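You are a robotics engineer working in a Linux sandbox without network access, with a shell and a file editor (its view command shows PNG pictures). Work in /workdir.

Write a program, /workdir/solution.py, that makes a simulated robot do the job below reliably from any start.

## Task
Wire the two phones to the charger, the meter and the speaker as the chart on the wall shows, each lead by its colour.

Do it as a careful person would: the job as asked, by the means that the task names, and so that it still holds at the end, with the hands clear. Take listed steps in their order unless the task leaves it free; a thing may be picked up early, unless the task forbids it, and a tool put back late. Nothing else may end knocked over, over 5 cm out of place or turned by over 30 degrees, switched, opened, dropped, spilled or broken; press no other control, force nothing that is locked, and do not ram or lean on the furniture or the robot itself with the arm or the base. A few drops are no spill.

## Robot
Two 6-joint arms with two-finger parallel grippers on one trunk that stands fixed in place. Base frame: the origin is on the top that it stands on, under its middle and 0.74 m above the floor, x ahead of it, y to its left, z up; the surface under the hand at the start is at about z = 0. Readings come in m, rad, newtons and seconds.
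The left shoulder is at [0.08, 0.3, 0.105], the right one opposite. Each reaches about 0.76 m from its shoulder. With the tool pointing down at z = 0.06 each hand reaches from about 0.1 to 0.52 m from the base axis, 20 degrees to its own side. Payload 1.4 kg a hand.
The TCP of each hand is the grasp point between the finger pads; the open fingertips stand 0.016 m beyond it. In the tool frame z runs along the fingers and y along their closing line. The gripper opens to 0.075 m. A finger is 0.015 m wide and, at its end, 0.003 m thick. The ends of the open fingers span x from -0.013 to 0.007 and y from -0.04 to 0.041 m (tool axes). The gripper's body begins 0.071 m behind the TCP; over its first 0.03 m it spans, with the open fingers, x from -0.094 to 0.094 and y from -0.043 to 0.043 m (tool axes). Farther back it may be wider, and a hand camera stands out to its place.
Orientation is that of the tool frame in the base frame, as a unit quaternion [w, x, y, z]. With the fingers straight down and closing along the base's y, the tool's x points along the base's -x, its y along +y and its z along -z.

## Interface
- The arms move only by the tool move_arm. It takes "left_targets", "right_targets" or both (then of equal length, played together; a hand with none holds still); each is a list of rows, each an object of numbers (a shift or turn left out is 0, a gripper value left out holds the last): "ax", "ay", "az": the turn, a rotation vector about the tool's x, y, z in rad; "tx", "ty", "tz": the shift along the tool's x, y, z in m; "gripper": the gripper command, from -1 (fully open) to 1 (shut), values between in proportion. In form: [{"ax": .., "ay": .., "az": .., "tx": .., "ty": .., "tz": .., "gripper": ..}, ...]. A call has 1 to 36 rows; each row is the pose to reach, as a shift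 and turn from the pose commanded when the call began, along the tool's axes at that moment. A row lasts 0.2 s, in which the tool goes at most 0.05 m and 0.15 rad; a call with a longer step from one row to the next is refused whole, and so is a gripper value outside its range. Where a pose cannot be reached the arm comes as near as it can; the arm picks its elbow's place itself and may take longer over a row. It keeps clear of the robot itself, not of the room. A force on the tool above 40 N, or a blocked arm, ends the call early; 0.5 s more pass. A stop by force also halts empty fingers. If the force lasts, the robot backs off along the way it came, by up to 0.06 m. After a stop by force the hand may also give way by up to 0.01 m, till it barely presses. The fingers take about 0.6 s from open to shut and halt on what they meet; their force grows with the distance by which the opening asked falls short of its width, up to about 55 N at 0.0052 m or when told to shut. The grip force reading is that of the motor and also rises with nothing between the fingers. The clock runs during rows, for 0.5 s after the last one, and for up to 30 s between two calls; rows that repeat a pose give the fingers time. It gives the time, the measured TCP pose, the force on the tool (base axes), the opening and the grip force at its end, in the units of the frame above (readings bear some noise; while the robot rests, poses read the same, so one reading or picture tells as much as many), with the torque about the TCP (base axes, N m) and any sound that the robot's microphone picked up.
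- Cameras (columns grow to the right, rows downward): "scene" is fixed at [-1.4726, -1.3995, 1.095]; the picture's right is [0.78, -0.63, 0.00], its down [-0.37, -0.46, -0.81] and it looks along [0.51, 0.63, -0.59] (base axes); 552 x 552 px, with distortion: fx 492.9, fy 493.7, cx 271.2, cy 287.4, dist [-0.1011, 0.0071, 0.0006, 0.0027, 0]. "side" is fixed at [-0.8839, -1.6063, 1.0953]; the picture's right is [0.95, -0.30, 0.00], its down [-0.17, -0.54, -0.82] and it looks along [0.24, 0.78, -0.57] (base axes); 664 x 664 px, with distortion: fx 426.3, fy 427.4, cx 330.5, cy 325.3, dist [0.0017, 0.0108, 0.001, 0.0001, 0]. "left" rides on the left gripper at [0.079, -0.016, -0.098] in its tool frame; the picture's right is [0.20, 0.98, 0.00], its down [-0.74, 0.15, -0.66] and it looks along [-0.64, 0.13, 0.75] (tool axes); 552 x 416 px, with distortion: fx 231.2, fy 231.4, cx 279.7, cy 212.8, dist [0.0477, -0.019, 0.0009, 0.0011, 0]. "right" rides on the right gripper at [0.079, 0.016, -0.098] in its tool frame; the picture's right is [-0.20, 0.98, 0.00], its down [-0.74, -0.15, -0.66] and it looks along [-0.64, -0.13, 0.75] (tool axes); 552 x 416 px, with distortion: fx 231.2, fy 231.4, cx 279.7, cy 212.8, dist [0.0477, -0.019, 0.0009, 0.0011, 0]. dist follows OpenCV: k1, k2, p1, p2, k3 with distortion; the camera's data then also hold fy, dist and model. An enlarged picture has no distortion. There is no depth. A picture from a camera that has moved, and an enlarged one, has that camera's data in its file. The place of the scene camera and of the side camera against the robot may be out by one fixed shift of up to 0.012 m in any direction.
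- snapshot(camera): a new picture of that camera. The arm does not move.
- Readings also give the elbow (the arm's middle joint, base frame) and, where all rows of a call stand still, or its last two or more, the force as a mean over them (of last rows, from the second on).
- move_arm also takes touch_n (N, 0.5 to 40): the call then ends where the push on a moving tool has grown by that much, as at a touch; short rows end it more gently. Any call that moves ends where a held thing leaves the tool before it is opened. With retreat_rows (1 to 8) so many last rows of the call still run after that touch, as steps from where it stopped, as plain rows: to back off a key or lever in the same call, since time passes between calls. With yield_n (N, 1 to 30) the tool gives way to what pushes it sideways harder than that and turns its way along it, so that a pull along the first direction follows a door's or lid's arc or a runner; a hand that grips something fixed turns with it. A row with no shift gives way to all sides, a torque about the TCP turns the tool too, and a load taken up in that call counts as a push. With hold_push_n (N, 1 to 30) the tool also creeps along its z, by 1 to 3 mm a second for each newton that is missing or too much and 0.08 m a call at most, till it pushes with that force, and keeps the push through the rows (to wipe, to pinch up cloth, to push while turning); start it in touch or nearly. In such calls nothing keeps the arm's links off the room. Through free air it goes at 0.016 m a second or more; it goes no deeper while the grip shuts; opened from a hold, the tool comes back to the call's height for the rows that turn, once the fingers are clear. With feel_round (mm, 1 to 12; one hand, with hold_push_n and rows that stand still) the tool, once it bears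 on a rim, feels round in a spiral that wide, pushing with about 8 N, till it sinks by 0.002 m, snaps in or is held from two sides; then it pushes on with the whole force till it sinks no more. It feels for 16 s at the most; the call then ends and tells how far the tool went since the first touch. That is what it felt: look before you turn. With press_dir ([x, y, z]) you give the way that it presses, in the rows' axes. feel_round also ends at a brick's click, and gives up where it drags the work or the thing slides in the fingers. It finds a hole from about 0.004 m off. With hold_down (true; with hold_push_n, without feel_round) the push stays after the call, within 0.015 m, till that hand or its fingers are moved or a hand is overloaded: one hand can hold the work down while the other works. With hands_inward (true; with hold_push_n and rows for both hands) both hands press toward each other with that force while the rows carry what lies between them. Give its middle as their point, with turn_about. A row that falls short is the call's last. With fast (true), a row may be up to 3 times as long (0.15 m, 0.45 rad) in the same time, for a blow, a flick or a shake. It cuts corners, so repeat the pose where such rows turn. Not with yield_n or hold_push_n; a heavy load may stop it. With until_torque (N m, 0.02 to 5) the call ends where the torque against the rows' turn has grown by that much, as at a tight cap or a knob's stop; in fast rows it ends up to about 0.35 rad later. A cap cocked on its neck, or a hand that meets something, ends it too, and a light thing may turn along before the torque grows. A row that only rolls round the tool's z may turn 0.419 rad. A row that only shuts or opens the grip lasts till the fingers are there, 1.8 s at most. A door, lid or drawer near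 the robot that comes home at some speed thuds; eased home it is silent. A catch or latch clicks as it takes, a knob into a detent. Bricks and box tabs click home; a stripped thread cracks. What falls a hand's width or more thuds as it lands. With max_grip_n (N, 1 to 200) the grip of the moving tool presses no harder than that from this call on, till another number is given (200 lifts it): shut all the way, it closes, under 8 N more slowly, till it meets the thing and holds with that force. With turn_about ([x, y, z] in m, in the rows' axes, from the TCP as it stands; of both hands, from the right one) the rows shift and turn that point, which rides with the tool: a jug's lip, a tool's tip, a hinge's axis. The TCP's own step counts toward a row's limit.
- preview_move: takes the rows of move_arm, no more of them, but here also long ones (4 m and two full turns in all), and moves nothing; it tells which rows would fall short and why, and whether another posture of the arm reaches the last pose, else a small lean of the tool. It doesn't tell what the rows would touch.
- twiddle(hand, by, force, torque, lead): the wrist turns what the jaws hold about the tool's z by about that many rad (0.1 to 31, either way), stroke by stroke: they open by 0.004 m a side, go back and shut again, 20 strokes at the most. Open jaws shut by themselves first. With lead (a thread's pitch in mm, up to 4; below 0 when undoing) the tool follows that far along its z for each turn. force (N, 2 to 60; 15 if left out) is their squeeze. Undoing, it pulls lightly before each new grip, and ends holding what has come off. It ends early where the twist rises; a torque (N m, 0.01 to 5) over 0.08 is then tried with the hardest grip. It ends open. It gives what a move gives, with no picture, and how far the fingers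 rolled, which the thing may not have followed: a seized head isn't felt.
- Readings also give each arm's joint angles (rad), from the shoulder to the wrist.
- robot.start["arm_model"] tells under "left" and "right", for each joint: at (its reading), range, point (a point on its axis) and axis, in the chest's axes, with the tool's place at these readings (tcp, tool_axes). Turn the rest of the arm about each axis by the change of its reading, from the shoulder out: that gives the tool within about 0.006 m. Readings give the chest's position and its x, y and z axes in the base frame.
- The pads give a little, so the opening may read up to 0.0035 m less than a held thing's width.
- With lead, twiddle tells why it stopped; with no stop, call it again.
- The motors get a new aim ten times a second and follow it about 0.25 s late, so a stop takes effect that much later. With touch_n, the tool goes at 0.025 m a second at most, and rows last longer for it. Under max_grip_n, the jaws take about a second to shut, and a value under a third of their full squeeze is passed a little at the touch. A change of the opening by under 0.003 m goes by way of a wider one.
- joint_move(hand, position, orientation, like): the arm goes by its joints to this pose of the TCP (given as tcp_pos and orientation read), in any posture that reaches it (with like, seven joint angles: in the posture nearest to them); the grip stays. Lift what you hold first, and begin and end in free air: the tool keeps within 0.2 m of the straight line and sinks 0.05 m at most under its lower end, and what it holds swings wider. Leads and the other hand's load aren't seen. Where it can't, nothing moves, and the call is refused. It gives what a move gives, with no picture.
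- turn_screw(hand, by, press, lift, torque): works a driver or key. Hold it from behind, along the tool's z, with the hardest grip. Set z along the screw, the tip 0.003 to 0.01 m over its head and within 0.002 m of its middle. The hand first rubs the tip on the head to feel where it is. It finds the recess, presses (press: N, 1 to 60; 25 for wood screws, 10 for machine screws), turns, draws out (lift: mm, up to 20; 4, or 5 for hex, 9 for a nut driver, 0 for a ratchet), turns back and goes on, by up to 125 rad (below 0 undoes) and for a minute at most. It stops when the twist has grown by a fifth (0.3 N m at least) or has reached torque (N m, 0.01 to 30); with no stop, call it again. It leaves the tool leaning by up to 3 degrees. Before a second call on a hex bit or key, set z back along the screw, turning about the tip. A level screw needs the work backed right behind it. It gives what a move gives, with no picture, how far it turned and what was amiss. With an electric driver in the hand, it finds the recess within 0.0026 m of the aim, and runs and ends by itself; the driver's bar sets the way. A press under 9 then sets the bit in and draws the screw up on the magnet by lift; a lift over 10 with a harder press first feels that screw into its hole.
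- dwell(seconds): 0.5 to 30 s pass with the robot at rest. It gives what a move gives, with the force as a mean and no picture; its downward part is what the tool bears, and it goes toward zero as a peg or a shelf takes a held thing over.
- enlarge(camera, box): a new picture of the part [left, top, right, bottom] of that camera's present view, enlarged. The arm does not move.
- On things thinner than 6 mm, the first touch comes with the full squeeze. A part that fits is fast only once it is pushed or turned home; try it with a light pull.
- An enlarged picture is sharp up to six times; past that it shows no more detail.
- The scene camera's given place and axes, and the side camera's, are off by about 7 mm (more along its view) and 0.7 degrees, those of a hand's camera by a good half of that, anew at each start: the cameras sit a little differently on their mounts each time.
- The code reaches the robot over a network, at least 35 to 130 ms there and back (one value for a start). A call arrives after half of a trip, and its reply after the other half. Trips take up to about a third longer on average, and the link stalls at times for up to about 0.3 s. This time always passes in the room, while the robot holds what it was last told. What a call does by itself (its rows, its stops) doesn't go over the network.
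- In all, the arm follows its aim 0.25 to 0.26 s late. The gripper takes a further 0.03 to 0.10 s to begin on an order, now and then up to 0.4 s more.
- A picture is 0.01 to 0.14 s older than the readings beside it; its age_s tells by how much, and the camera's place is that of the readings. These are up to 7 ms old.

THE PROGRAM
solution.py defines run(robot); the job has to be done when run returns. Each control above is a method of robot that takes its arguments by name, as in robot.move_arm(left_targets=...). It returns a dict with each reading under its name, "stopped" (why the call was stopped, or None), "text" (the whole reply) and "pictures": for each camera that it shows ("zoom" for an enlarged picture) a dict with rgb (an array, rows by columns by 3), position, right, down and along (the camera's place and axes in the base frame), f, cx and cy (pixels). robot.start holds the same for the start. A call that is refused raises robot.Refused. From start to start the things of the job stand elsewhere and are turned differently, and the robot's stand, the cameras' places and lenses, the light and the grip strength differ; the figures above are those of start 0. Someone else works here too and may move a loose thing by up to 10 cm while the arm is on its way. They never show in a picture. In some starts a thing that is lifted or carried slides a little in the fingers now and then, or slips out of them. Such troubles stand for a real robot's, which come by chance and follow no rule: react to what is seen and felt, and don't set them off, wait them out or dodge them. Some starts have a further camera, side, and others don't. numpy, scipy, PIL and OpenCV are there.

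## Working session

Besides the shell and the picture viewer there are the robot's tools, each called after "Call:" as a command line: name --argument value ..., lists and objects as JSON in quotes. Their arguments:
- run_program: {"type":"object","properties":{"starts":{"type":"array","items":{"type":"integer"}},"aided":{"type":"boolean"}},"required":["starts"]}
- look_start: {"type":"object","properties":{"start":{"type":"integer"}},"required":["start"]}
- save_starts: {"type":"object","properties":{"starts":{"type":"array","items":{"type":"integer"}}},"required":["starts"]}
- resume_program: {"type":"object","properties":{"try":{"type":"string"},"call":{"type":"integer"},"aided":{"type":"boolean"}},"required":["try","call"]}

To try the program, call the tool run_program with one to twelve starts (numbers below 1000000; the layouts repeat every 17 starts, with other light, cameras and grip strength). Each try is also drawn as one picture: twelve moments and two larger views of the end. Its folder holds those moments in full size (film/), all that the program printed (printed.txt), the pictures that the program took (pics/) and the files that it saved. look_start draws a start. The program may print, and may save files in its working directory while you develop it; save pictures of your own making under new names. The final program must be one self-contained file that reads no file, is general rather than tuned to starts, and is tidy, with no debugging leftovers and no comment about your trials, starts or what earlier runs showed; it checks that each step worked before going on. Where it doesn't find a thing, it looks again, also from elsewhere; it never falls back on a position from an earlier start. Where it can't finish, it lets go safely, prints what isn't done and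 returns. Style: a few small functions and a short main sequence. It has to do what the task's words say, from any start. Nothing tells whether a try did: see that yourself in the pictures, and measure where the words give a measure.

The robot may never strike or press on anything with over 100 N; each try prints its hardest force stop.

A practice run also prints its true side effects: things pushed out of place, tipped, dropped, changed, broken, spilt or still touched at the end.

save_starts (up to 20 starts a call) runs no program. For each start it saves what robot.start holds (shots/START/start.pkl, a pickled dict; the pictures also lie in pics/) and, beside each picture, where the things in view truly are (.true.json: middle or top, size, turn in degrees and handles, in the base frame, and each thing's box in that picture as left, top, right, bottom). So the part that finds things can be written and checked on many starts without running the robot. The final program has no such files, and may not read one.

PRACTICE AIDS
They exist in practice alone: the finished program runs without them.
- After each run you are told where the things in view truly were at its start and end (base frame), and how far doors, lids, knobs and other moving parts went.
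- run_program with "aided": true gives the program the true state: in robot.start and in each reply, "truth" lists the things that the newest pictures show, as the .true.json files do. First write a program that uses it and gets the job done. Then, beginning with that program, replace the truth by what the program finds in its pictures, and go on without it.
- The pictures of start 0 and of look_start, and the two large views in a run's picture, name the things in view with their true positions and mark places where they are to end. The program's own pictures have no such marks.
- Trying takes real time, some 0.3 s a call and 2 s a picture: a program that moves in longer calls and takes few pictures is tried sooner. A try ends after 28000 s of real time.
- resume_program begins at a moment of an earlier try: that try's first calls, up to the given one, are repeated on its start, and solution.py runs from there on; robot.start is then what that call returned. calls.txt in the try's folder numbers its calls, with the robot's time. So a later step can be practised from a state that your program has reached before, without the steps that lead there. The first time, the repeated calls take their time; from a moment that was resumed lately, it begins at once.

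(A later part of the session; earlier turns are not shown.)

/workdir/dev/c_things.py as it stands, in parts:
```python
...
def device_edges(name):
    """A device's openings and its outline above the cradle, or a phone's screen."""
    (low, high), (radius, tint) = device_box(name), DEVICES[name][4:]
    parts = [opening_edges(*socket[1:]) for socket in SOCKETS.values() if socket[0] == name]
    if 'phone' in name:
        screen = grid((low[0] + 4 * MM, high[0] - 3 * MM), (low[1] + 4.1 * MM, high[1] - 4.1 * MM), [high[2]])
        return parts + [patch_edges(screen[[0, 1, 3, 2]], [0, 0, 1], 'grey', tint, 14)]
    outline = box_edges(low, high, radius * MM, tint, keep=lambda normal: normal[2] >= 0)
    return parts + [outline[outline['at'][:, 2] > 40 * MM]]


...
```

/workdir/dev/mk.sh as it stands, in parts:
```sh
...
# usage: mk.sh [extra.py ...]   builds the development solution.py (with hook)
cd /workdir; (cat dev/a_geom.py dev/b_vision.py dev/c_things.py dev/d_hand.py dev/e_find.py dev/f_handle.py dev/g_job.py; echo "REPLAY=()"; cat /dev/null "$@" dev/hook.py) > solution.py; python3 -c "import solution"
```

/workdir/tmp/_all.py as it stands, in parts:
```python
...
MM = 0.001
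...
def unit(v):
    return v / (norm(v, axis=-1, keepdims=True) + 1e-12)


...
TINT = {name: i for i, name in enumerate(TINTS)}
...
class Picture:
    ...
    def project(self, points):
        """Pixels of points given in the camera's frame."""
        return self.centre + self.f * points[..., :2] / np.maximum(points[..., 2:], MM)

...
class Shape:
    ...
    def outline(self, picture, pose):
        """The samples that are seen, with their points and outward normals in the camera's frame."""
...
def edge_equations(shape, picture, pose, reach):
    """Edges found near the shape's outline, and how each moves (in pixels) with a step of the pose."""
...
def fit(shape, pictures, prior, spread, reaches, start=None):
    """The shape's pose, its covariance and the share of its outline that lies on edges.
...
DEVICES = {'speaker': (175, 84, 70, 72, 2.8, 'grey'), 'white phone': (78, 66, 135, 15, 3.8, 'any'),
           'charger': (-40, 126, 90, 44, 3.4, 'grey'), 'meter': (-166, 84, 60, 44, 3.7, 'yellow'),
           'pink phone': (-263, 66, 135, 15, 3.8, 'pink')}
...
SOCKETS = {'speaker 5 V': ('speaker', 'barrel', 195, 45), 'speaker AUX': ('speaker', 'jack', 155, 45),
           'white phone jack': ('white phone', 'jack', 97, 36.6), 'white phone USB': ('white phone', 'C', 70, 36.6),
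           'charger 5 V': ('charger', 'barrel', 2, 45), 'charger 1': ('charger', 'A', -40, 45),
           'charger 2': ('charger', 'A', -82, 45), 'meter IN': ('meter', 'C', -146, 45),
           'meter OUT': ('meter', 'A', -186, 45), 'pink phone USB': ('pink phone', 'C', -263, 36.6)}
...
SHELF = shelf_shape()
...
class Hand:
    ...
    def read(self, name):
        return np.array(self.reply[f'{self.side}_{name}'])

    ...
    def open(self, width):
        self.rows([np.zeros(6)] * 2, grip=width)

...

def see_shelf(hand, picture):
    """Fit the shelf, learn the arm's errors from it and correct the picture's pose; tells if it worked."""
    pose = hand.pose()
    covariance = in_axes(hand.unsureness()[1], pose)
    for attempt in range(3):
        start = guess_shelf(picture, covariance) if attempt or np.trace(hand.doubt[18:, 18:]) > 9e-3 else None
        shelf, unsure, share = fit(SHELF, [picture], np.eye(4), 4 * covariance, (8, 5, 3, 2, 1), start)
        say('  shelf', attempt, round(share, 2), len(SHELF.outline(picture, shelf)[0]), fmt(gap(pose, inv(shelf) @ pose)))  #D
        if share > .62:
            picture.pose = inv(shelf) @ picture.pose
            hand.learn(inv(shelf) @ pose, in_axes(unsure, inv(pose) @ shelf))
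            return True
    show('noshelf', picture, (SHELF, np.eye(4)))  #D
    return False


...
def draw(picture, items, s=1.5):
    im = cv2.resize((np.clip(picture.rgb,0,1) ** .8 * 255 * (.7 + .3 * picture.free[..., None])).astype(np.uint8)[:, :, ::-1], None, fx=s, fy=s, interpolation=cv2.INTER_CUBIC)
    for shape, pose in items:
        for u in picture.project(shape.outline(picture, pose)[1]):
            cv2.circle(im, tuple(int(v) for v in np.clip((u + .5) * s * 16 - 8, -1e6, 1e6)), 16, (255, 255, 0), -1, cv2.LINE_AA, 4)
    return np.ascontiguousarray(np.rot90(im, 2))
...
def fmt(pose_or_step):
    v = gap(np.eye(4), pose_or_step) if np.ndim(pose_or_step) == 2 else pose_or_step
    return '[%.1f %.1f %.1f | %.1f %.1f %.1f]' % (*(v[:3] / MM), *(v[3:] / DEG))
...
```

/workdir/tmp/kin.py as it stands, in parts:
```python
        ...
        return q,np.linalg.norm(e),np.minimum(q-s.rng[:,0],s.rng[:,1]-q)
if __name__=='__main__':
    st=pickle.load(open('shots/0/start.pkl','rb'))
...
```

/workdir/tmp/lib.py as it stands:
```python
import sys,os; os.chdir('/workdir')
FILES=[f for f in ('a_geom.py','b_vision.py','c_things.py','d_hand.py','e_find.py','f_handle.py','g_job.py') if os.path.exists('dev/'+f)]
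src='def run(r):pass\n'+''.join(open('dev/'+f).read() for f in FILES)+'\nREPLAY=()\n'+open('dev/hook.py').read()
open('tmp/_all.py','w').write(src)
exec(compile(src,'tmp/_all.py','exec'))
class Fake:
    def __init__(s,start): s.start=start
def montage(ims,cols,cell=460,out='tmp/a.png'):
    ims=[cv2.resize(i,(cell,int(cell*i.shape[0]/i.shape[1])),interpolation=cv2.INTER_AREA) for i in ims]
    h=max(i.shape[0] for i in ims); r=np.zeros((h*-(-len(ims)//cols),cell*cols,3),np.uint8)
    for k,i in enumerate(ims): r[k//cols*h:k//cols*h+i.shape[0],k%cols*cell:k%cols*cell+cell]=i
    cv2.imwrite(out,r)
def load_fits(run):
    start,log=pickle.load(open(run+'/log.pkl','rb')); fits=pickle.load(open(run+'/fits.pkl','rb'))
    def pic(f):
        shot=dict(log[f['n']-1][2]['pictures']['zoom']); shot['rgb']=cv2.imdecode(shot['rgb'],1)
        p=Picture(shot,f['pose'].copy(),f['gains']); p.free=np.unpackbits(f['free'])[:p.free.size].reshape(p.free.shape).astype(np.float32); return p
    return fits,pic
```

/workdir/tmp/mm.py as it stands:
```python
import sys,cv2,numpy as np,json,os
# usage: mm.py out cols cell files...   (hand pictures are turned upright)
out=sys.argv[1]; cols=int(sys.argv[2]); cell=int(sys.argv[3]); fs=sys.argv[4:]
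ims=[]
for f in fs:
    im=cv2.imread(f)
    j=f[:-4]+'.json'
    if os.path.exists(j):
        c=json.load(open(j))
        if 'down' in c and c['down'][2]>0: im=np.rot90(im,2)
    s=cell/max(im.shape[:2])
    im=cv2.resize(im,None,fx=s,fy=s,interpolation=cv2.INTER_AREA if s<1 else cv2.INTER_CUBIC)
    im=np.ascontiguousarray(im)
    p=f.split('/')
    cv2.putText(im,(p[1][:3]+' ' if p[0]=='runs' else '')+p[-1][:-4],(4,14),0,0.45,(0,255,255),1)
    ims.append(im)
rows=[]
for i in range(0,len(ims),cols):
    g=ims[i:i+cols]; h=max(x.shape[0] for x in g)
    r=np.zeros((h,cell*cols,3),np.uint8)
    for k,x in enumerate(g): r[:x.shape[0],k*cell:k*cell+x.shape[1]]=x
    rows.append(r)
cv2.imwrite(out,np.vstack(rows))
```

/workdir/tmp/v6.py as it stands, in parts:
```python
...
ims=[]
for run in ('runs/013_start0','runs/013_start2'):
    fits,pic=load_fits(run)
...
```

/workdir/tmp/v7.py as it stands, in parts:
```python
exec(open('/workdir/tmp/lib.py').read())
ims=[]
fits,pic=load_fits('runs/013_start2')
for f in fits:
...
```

View /workdir/tmp/a.png

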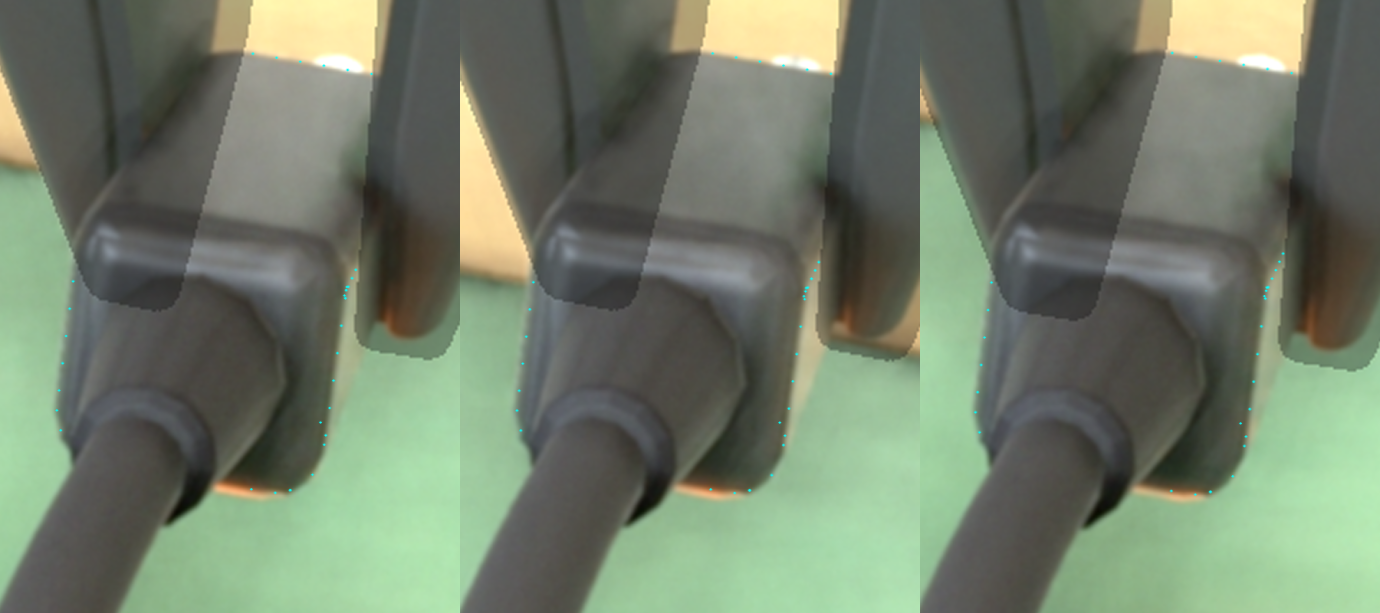

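```bash
cd /workdir && cat > tmp/v8.py <<'E'
exec(open('/workdir/tmp/lib.py').read())
def diag(p,sh,pose,s=1.6):
    im=draw(p,[],s); im=np.ascontiguousarray(np.rot90(im,2))
    edges,at,out=sh.outline(p,pose); d,st,rates,scale,w=edge_equations(sh,p,pose,1*MM)
    px=p.project(at); n=unit(out[:,:2])
    for u,nn,dd,ss,sc in zip(px,n,d,st,scale):
        ok=((np.abs(dd)<max(1,.15*MM*sc))&(ss>0)).any()
        c=(0,255,0) if ok else (0,0,255) if (ss>0).any() else (255,0,255)
        cv2.circle(im,tuple(((u+.5)*s).astype(int)),2,c,-1)
    return np.ascontiguousarray(np.rot90(im,2))
if __name__=='__main__':
  ims=[]
  for run in ('runs/013_start0','runs/013_start2'):
    fits,pic=load_fits(run); last=-1
    for f in fits:
        if f['who']=='see_shelf' and f['n']!=last and f['up']=='see_tip':
            last=f['n']
            if f['result'][2]<.75: print(run,f['n'],round(f['result'][2],2),fmt(f['result'][0]), fmt(f['pose']))
            if f['n'] in map(int,sys.argv[1:]) and run.endswith('2'): ims.append(diag(pic(f),SHELF,f['result'][0]))
  if ims: montage(ims,2,690)
E
python3 tmp/v8.py
```

```text
runs/013_start0 124 0.71 [-3.9 -0.3 -2.2 | -0.1 0.8 0.3] [-165.4 -246.1 71.4 | 85.4 65.5 64.0]
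runs/013_start2 157 0.54 [0.9 -1.9 -1.0 | -0.1 0.4 -0.3] [-178.9 -248.5 71.1 | 85.7 65.1 64.0]
runs/013_start2 213 0.59 [2.8 -1.6 -1.6 | -0.2 -0.1 -0.5] [-159.6 -251.1 65.2 | 83.3 64.0 65.5]
runs/013_start2 378 0.7 [-2.7 -2.7 -2.4 | 0.2 0.3 -0.2] [-148.0 80.2 80.6 | 62.1 85.6 66.2]
runs/013_start2 380 0.7 [-5.2 -2.7 -4.1 | 0.2 0.6 -0.3] [-150.9 80.3 80.4 | 62.7 86.2 65.8]
runs/013_start2 382 0.7 [-6.4 -2.8 -4.2 | 0.1 0.9 -0.3] [-152.6 80.5 80.6 | 63.1 86.6 65.4]
runs/013_start2 384 0.68 [-0.7 0.2 -0.4 | 0.1 0.1 0.1] [-164.7 82.9 77.3 | 66.0 86.5 64.0]
runs/013_start2 491 0.69 [-1.1 -0.0 -0.7 | 0.1 0.7 -0.1] [-174.0 182.5 81.4 | 66.4 87.3 64.4]
runs/013_start2 493 0.67 [-0.0 -1.3 -1.0 | 0.2 0.7 0.1] [-154.3 181.2 85.7 | 66.5 86.7 64.2]
runs/013_start2 495 0.71 [-0.6 -0.8 -0.9 | 0.1 0.6 -0.1] [-148.7 178.2 89.9 | 65.7 86.2 63.9]
runs/013_start2 497 0.67 [0.0 -0.6 -0.8 | 0.1 0.5 0.0] [-148.6 179.2 88.8 | 65.3 85.8 64.5]
runs/013_start2 499 0.73 [-0.4 -0.6 -1.0 | 0.2 0.6 -0.0] [-149.7 180.9 88.2 | 66.0 86.0 64.1]
runs/013_start2 501 0.73 [0.6 -0.9 -1.6 | 0.4 0.9 0.3] [-144.8 180.4 88.2 | 65.9 86.1 64.1]
runs/013_start2 503 0.68 [-0.4 -0.9 -0.5 | 0.1 0.6 -0.2] [-141.6 179.9 89.1 | 66.0 86.5 64.2]
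runs/013_start2 505 0.67 [0.3 -0.7 -0.4 | 0.1 0.4 -0.3] [-138.6 179.3 89.1 | 66.0 86.4 64.7]
runs/013_start2 507 0.67 [0.6 -1.1 -0.1 | 0.2 0.3 -0.4] [-137.1 180.1 89.5 | 66.1 86.1 64.2]
runs/013_start2 509 0.65 [0.2 -1.2 1.2 | 0.1 1.1 -0.4] [-132.5 179.5 88.8 | 65.4 85.8 64.6]
runs/013_start2 511 0.64 [0.3 0.4 -1.7 | 0.2 0.4 -0.1] [-134.0 180.3 90.1 | 66.1 86.6 64.6]
runs/013_start2 542 0.6 [-1.1 -0.9 -0.5 | -0.2 0.2 -0.1] [-175.0 -9.9 83.0 | 66.6 86.3 65.2]
```

```bash
cd /workdir && python3 tmp/v8.py 157 213 352 493 250 86 >/dev/null; grep -n " shelf " runs/013_start2/printed.txt | awk '$4<0.8' | head -70 | cut -c1-80
```

```text
1:[4]   shelf 0 0.77 341 [23.1 -55.4 -11.7 | -0.2 2.2 1.5]
3:[8]   shelf 0 0.66 140 [-0.8 3.0 0.2 | -0.1 -0.2 0.2]
8:[19]   shelf 0 0.28 563 [-5.7 -8.0 -9.5 | -1.7 3.1 -0.5]
46:[41]   shelf 0 0.77 253 [-0.1 -0.2 1.1 | -0.0 -0.1 -0.1]
64:[60]   shelf 0 0.72 250 [-0.5 -0.6 1.0 | -0.1 -0.1 0.1]
81:[65]   shelf 0 0.79 332 [-0.1 -0.5 0.8 | -0.0 -0.1 0.1]
137:[103]   shelf 0 0.78 129 [-1.4 -0.5 0.1 | 0.0 -0.1 -0.3]
139:[107]   shelf 0 0.79 373 [-0.4 -0.2 0.9 | -0.3 0.0 -0.2]
190:[157]   shelf 0 0.54 93 [-0.1 1.6 -0.3 | -0.2 -0.4 -0.2]
191:[157]   shelf 1 0.54 93 [-0.1 1.6 -0.3 | -0.2 -0.4 -0.2]
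192:[157]   shelf 2 0.53 93 [-0.1 1.5 -0.4 | -0.2 -0.4 -0.2]
248:[213]   shelf 0 0.59 103 [-0.2 1.1 -1.0 | -0.4 0.0 -0.2]
249:[213]   shelf 1 0.59 103 [-0.2 1.1 -1.0 | -0.4 0.0 -0.2]
250:[213]   shelf 2 0.59 103 [-0.1 1.1 -1.0 | -0.4 0.0 -0.2]
287:[249]   shelf 0 0.77 149 [0.4 0.6 0.8 | -0.0 -0.3 0.1]
288:[251]   shelf 0 0.77 150 [0.6 -0.6 -0.5 | 0.2 -0.2 0.2]
290:[253]   shelf 0 0.77 152 [0.4 -0.6 -0.3 | 0.1 -0.3 0.3]
292:[255]   shelf 0 0.77 154 [0.6 -0.9 -0.6 | 0.2 -0.3 0.3]
294:[257]   shelf 0 0.77 154 [1.3 -1.2 -0.5 | 0.2 -0.1 0.3]
296:[259]   shelf 0 0.78 155 [2.0 -1.8 -0.8 | 0.3 -0.1 0.4]
298:[261]   shelf 0 0.78 157 [2.5 -2.2 -1.0 | 0.3 0.0 0.5]
301:[263]   shelf 0 0.78 160 [3.3 -2.6 -1.4 | 0.3 0.2 0.5]
303:[265]   shelf 0 0.79 157 [0.4 -0.9 -0.2 | 0.1 -0.2 0.3]
315:[283]   shelf 0 0.78 379 [0.5 -1.6 0.9 | -0.2 -0.1 0.1]
322:[290]   shelf 0 0.77 346 [-0.1 -0.3 1.1 | -0.3 -0.1 -0.1]
329:[297]   shelf 0 0.75 363 [-0.1 -0.4 1.4 | -0.1 -0.0 -0.1]
336:[305]   shelf 0 0.57 60 [-1.3 1.3 -0.4 | -0.3 0.0 0.4]
337:[305]   shelf 1 0.57 60 [-1.3 1.3 -0.4 | -0.3 0.0 0.4]
338:[305]   shelf 2 0.57 60 [-1.3 1.3 -0.4 | -0.3 0.0 0.4]
347:[311]   shelf 0 0.73 206 [-1.0 0.4 0.4 | -0.2 -0.1 0.0]
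381:[336]   shelf 0 0.75 335 [-0.4 -0.0 1.1 | -0.2 -0.0 -0.1]
407:[366]   shelf 0 0.76 121 [0.8 0.3 -0.3 | 0.6 0.6 0.1]
417:[376]   shelf 0 0.78 117 [-1.5 1.9 0.0 | 0.1 -0.2 -0.2]
419:[378]   shelf 0 0.7 115 [-2.9 2.7 -0.0 | 0.0 -0.3 -0.3]
421:[380]   shelf 0 0.7 110 [-5.4 2.6 0.1 | -0.0 -0.6 -0.4]
423:[382]   shelf 0 0.7 109 [-6.0 2.6 0.6 | -0.1 -0.9 -0.3]
425:[384]   shelf 0 0.68 114 [-0.7 0.1 0.4 | 0.2 -0.1 0.0]
429:[392]   shelf 0 0.73 252 [0.2 0.9 -0.7 | 0.3 0.0 -0.1]
438:[402]   shelf 0 0.78 247 [0.3 0.5 -0.4 | 0.1 -0.1 0.1]
450:[420]   shelf 0 0.72 231 [0.1 1.1 -0.7 | 0.1 -0.0 0.0]
455:[424]   shelf 0 0.69 237 [0.3 0.6 0.5 | 0.2 -0.0 -0.3]
462:[433]   shelf 0 0.77 243 [0.2 0.5 -0.0 | 0.1 -0.1 0.1]
465:[436]   shelf 0 0.71 201 [0.6 0.7 1.1 | 0.2 -0.1 -0.3]
473:[445]   shelf 0 0.74 340 [-0.4 0.3 1.3 | -0.1 -0.1 -0.1]
485:[462]   shelf 0 0.72 362 [-0.5 -1.3 1.2 | -0.3 -0.0 -0.2]
497:[479]   shelf 0 0.75 295 [0.4 -1.4 0.1 | -0.2 -0.2 -0.3]
508:[491]   shelf 0 0.69 75 [-0.0 -0.0 0.3 | 0.0 -0.7 -0.1]
509:[493]   shelf 0 0.67 82 [0.6 1.5 -0.1 | 0.2 -0.7 -0.1]
511:[495]   shelf 0 0.71 86 [0.2 0.9 -0.3 | 0.0 -0.6 -0.1]
513:[497]   shelf 0 0.67 86 [0.4 0.8 -0.3 | 0.1 -0.5 -0.1]
515:[499]   shelf 0 0.73 84 [0.3 0.8 -0.2 | 0.1 -0.6 -0.1]
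517:[501]   shelf 0 0.73 85 [0.7 1.4 -0.3 | 0.5 -0.9 -0.1]
519:[503]   shelf 0 0.68 85 [0.8 0.9 -0.6 | -0.1 -0.6 -0.2]
521:[505]   shelf 0 0.67 87 [1.6 0.7 -0.9 | -0.1 -0.4 -0.3]
523:[507]   shelf 0 0.67 86 [2.1 1.2 -0.9 | -0.1 -0.3 -0.4]
526:[509]   shelf 0 0.65 85 [3.4 1.2 -0.2 | -0.2 -1.1 -0.4]
528:[511]   shelf 0 0.64 87 [0.1 -0.2 -1.3 | 0.1 -0.4 -0.1]
530:[515]   shelf 0 0.7 278 [0.6 -0.9 1.0 | -0.1 -0.2 -0.3]
540:[531]   shelf 0 0.67 358 [-0.1 -0.4 0.9 | -0.3 -0.1 -0.2]
549:[542]   shelf 0 0.6 154 [-0.8 0.6 0.3 | -0.2 -0.2 0.0]
550:[542]   shelf 1 0.6 154 [-0.8 0.6 0.3 | -0.2 -0.2 0.0]
551:[542]   shelf 2 0.6 154 [-0.8 0.6 0.3 | -0.2 -0.2 0.0]
553:[548]   shelf 0 0.75 240 [0.1 -0.1 -0.4 | -0.1 -0.1 -0.0]
554:[550]   shelf 0 0.72 408 [-0.5 -1.1 1.4 | -0.2 -0.1 -0.1]
```

View /workdir/tmp/a.png

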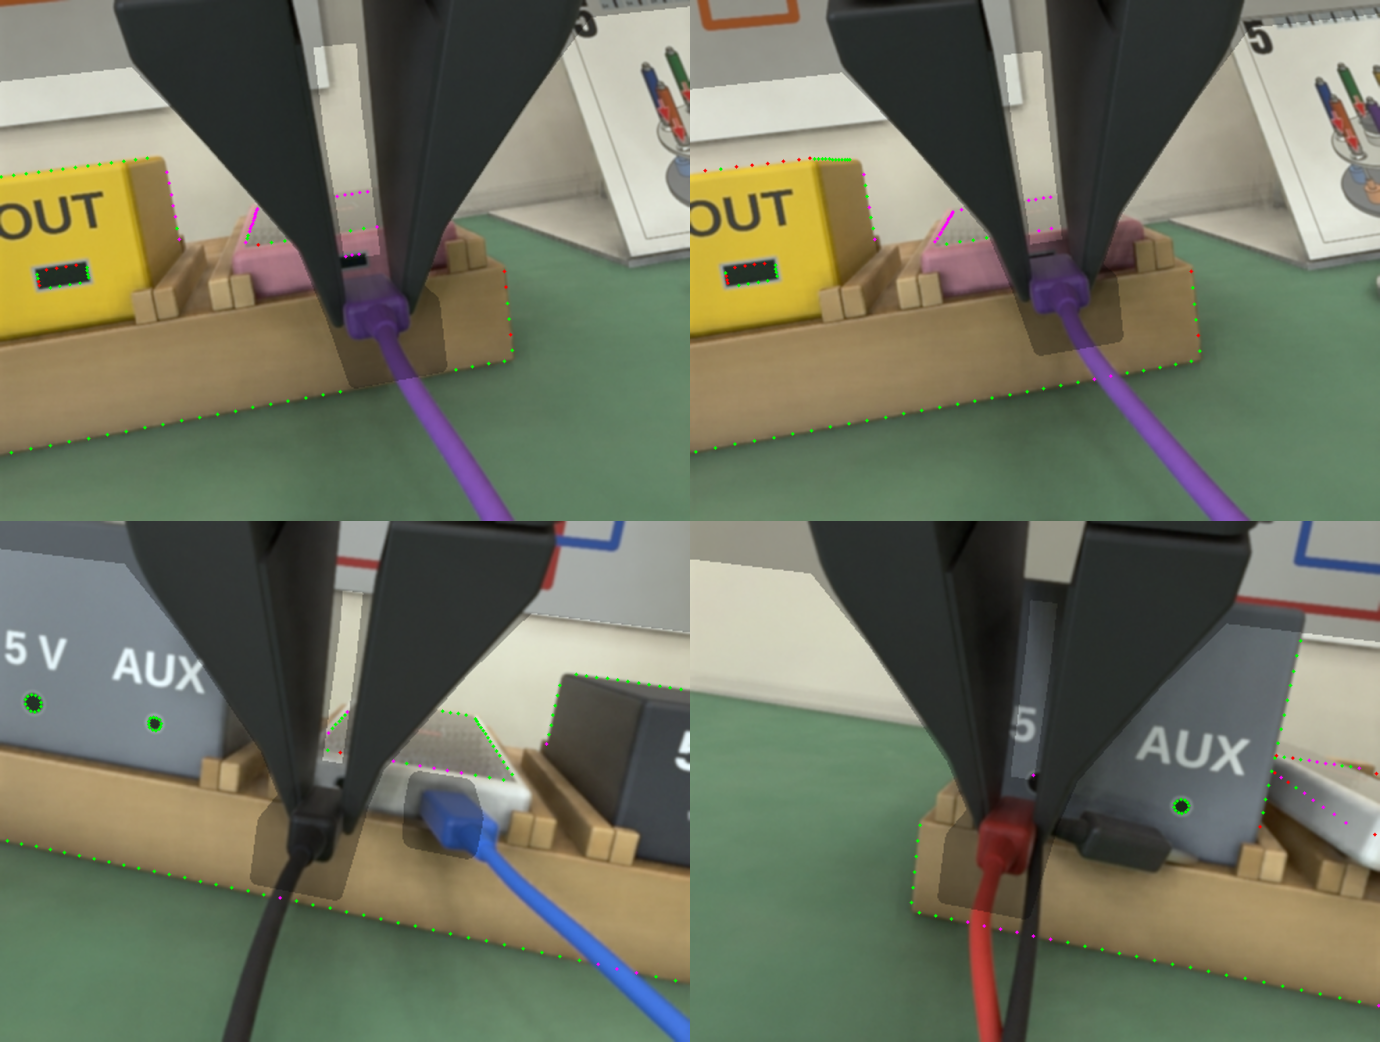

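```bash
cd /workdir && cat > tmp/v9.py <<'E'
exec(open('/workdir/tmp/lib.py').read())
from collections import defaultdict
R=defaultdict(list)
def name(e):
    y=e['at'][1]/MM
    dev='board' if e['outside']==TINT['green'] else min(DEVICES,key=lambda n:abs(DEVICES[n][0]-y)-DEVICES[n][1]/2)
    n=unit(e['n1']+e['n2'])
    if e['hole']:
        s=min(SOCKETS,key=lambda s:abs(SOCKETS[s][2]-y)); k=np.argmax(np.abs(n[1:])); return s+' hole '+'+-'[int(n[1+k]<0)]+'yz'[k]
    return dev+' '+''.join('+-'[int(v<0)]+a for v,a in zip(n,'xyz') if abs(v)>.3)
for run in sys.argv[1:]:
    fits,pic=load_fits(run); last=-1
    for f in fits:
        if f['who']=='see_shelf' and f['n']!=last and f['result'][2]>.5 and not (run.endswith('013_start2') and f['n']>470):
            last=f['n']; p=pic(f); pose=fit(SHELF,[p],f['prior'],f['spread'],(2,1,1),f['result'][0])[0]
            edges=SHELF.outline(p,pose)[0]; d,st,rates,scale,w=edge_equations(SHELF,p,pose,1.5*MM)
            d=np.where(st>0,d,99); d=d[np.arange(len(d)),np.abs(d).argmin(1)]
            for e,dd,sc in zip(edges,d,scale): R[name(e),f['up']=='see_tip'].append(np.nan if dd==99 else dd/sc/MM)
import warnings; warnings.simplefilter('ignore')
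for k in sorted({k[0] for k in R}):
    o='%-28s'%k
    for c in (True,False):
        v=np.array(R.get((k,c),[np.nan])); o+=' | n%5d found %.2f med %5.2f mad %.2f'%(len(v),np.isfinite(v).mean(),np.nanmedian(v),np.nanmedian(np.abs(v-np.nanmedian(v))))
    print(o)
E
python3 tmp/v9.py runs/013_start0 runs/013_start2
```

```text
board -x+y                   | n    1 found 0.00 med   nan mad nan | n  176 found 0.99 med  0.01 mad 0.15
board -x-y                   | n   24 found 1.00 med  0.11 mad 0.07 | n  218 found 0.97 med -0.02 mad 0.12
board -x-z                   | n 2961 found 0.93 med  0.02 mad 0.06 | n 4860 found 0.95 med -0.08 mad 0.12
charger +x+y                 | n  195 found 0.86 med -0.02 mad 0.02 | n   72 found 0.65 med -0.24 mad 0.16
charger +x+z                 | n 1023 found 0.98 med  0.03 mad 0.06 | n 1267 found 0.97 med -0.01 mad 0.09
charger +x-y                 | n    1 found 0.00 med   nan mad nan | n   88 found 0.34 med -0.13 mad 0.08
charger +y+z                 | n  197 found 0.97 med -0.40 mad 0.21 | n  594 found 0.93 med -0.18 mad 0.24
charger -x+y                 | n  147 found 1.00 med  0.10 mad 0.10 | n  209 found 0.93 med  0.12 mad 0.26
charger -x+z                 | n   15 found 1.00 med -1.06 mad 0.03 | n    1 found 0.00 med   nan mad nan
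charger -x-y                 | n  147 found 1.00 med -0.03 mad 0.06 | n  127 found 0.95 med  0.06 mad 0.15
charger -y+z                 | n  502 found 1.00 med -0.17 mad 0.19 | n  385 found 0.96 med -0.11 mad 0.15
charger 1 hole +y            | n   54 found 0.98 med -0.06 mad 0.04 | n  132 found 0.94 med -0.83 mad 0.29
charger 1 hole +z            | n   36 found 0.94 med  0.22 mad 0.02 | n  118 found 0.98 med -0.52 mad 0.17
charger 1 hole -y            | n    1 found 0.00 med   nan mad nan | n  120 found 1.00 med -0.81 mad 0.25
charger 1 hole -z            | n   29 found 0.93 med  0.14 mad 0.02 | n  124 found 0.97 med -0.40 mad 0.09
charger 2 hole +y            | n  120 found 1.00 med  0.01 mad 0.08 | n  176 found 0.98 med -1.02 mad 0.22
charger 2 hole +z            | n  120 found 1.00 med  0.29 mad 0.09 | n  180 found 0.98 med -0.44 mad 0.13
charger 2 hole -y            | n  120 found 1.00 med  0.08 mad 0.05 | n  192 found 0.94 med -0.68 mad 0.21
charger 2 hole -z            | n  120 found 1.00 med -0.09 mad 0.03 | n  183 found 0.98 med -0.47 mad 0.14
charger 5 V hole +y          | n  133 found 0.98 med  0.25 mad 0.11 | n  147 found 0.98 med -0.83 mad 0.36
charger 5 V hole +z          | n  172 found 1.00 med  0.34 mad 0.07 | n  197 found 0.98 med -0.72 mad 0.18
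charger 5 V hole -y          | n   86 found 1.00 med  0.25 mad 0.08 | n   98 found 0.98 med -0.89 mad 0.19
charger 5 V hole -z          | n  129 found 1.00 med  0.06 mad 0.11 | n  149 found 0.97 med -0.91 mad 0.20
meter +x+y                   | n  147 found 0.48 med -0.14 mad 0.03 | n  105 found 0.89 med  0.03 mad 0.17
meter +x+z                   | n  234 found 0.59 med -0.13 mad 0.05 | n  588 found 0.38 med  0.08 mad 0.37
meter +x-y                   | n   28 found 0.14 med -0.06 mad 0.01 | n   56 found 0.91 med  0.15 mad 0.22
meter +y+z                   | n    1 found 0.00 med   nan mad nan | n  214 found 0.96 med  0.11 mad 0.13
meter -x+y                   | n   13 found 0.62 med  0.10 mad 0.03 | n  121 found 0.94 med  0.23 mad 0.17
meter -x+z                   | n   14 found 1.00 med -0.63 mad 0.27 | n    1 found 0.00 med   nan mad nan
meter -x-y                   | n   63 found 1.00 med -0.05 mad 0.06 | n  190 found 0.99 med  0.14 mad 0.20
meter -y+z                   | n  143 found 1.00 med -0.11 mad 0.19 | n  355 found 0.99 med -0.15 mad 0.24
meter IN hole +y             | n    1 found 1.00 med  0.03 mad 0.00 | n  116 found 1.00 med -0.15 mad 0.06
meter IN hole +z             | n    2 found 0.00 med   nan mad nan | n  125 found 0.98 med  0.02 mad 0.08
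meter IN hole -y             | n    1 found 0.00 med   nan mad nan | n  120 found 1.00 med -0.01 mad 0.11
meter IN hole -z             | n    1 found 0.00 med   nan mad nan | n  126 found 0.98 med  0.08 mad 0.18
meter OUT hole +y            | n   52 found 1.00 med  0.21 mad 0.08 | n  172 found 0.94 med -0.03 mad 0.09
meter OUT hole +z            | n   52 found 1.00 med  0.43 mad 0.06 | n  167 found 1.00 med  0.07 mad 0.11
meter OUT hole -y            | n   52 found 1.00 med  0.09 mad 0.03 | n  163 found 0.96 med  0.22 mad 0.10
meter OUT hole -z            | n   52 found 1.00 med  0.03 mad 0.09 | n  169 found 0.99 med  0.16 mad 0.07
pink phone +x                | n  123 found 0.00 med   nan mad nan | n  431 found 0.00 med   nan mad nan
pink phone +y                | n  142 found 0.77 med -0.03 mad 0.21 | n  473 found 0.24 med -0.07 mad 0.14
pink phone -x                | n   31 found 0.97 med  0.26 mad 0.11 | n  548 found 0.89 med  0.07 mad 0.14
pink phone -y                | n   19 found 0.00 med   nan mad nan | n  469 found 0.04 med  0.03 mad 0.11
pink phone USB hole +y       | n    1 found 0.00 med   nan mad nan | n  156 found 0.98 med -0.01 mad 0.12
pink phone USB hole +z       | n    6 found 0.50 med -0.01 mad 0.00 | n  154 found 0.99 med  0.21 mad 0.10
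pink phone USB hole -y       | n    4 found 1.00 med -0.11 mad 0.01 | n  156 found 0.97 med  0.13 mad 0.16
pink phone USB hole -z       | n    1 found 0.00 med   nan mad nan | n  155 found 0.99 med  0.13 mad 0.06
speaker +x+z                 | n    1 found 0.00 med   nan mad nan | n  340 found 0.92 med -0.41 mad 0.09
speaker +x-y                 | n  301 found 0.84 med -0.02 mad 0.04 | n  295 found 0.94 med -0.19 mad 0.19
speaker +y+z                 | n    1 found 0.00 med   nan mad nan | n  356 found 0.87 med -0.17 mad 0.30
speaker -x+y                 | n    4 found 0.00 med   nan mad nan | n  427 found 0.95 med  0.30 mad 0.23
speaker -x+z                 | n   29 found 1.00 med -0.74 mad 0.07 | n   53 found 0.98 med -0.88 mad 0.17
speaker -x-y                 | n    1 found 0.00 med   nan mad nan | n   71 found 0.93 med -0.14 mad 0.44
speaker -y+z                 | n  193 found 0.99 med -0.33 mad 0.16 | n   72 found 0.96 med -0.53 mad 0.35
speaker 5 V hole +y          | n   72 found 1.00 med  0.14 mad 0.08 | n  124 found 0.94 med  0.06 mad 0.17
speaker 5 V hole +z          | n   36 found 1.00 med  0.27 mad 0.02 | n   61 found 0.97 med -0.03 mad 0.12
speaker 5 V hole -y          | n   72 found 1.00 med  0.27 mad 0.02 | n  120 found 0.97 med -0.19 mad 0.18
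speaker 5 V hole -z          | n   36 found 1.00 med  0.13 mad 0.05 | n   61 found 1.00 med -0.04 mad 0.14
speaker AUX hole +y          | n  120 found 1.00 med -0.01 mad 0.07 | n   93 found 1.00 med -0.02 mad 0.25
speaker AUX hole +z          | n   80 found 1.00 med -0.02 mad 0.04 | n   62 found 1.00 med  0.03 mad 0.18
speaker AUX hole -y          | n  160 found 1.00 med -0.02 mad 0.08 | n  124 found 1.00 med -0.00 mad 0.26
speaker AUX hole -z          | n  120 found 1.00 med -0.17 mad 0.07 | n   93 found 1.00 med  0.14 mad 0.25
white phone +x               | n  292 found 0.88 med  0.27 mad 0.15 | n  382 found 0.93 med -0.63 mad 0.51
white phone +y               | n  512 found 0.93 med  0.06 mad 0.14 | n  442 found 0.95 med -0.47 mad 0.58
white phone -x               | n  432 found 0.84 med  0.20 mad 0.17 | n  458 found 0.81 med  0.01 mad 0.19
white phone -y               | n  481 found 0.84 med  0.01 mad 0.14 | n  340 found 0.77 med -0.27 mad 0.22
white phone USB hole +y      | n    1 found 1.00 med  0.03 mad 0.00 | n   82 found 0.94 med  0.18 mad 0.11
white phone USB hole +z      | n    4 found 0.00 med   nan mad nan | n   82 found 1.00 med  0.18 mad 0.09
white phone USB hole -y      | n    1 found 0.00 med   nan mad nan | n   92 found 0.96 med  0.14 mad 0.10
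white phone USB hole -z      | n    1 found 0.00 med   nan mad nan | n   88 found 0.97 med  0.08 mad 0.05
white phone jack hole +y     | n   44 found 1.00 med  0.09 mad 0.03 | n   76 found 0.86 med  0.09 mad 0.11
white phone jack hole +z     | n   87 found 0.94 med  0.23 mad 0.08 | n  152 found 0.93 med  0.19 mad 0.14
white phone jack hole -y     | n   64 found 0.97 med  0.27 mad 0.08 | n  114 found 0.82 med  0.20 mad 0.17
white phone jack hole -z     | n   66 found 0.97 med  0.08 mad 0.04 | n  116 found 0.84 med  0.00 mad 0.05
```

```bash
cd /workdir && python3 - <<'E'
s=open('dev/c_things.py').read()
s=s.replace("'grey', tint, 14)]","'grey', 'any', 14)]")
open('dev/c_things.py','w').write(s)
E
python3 tmp/mm.py tmp/m0.png 5 276 $(for i in $(seq 0 16); do echo shots/$i/pics/*_right.png; done)
```

```text
(no output)
```

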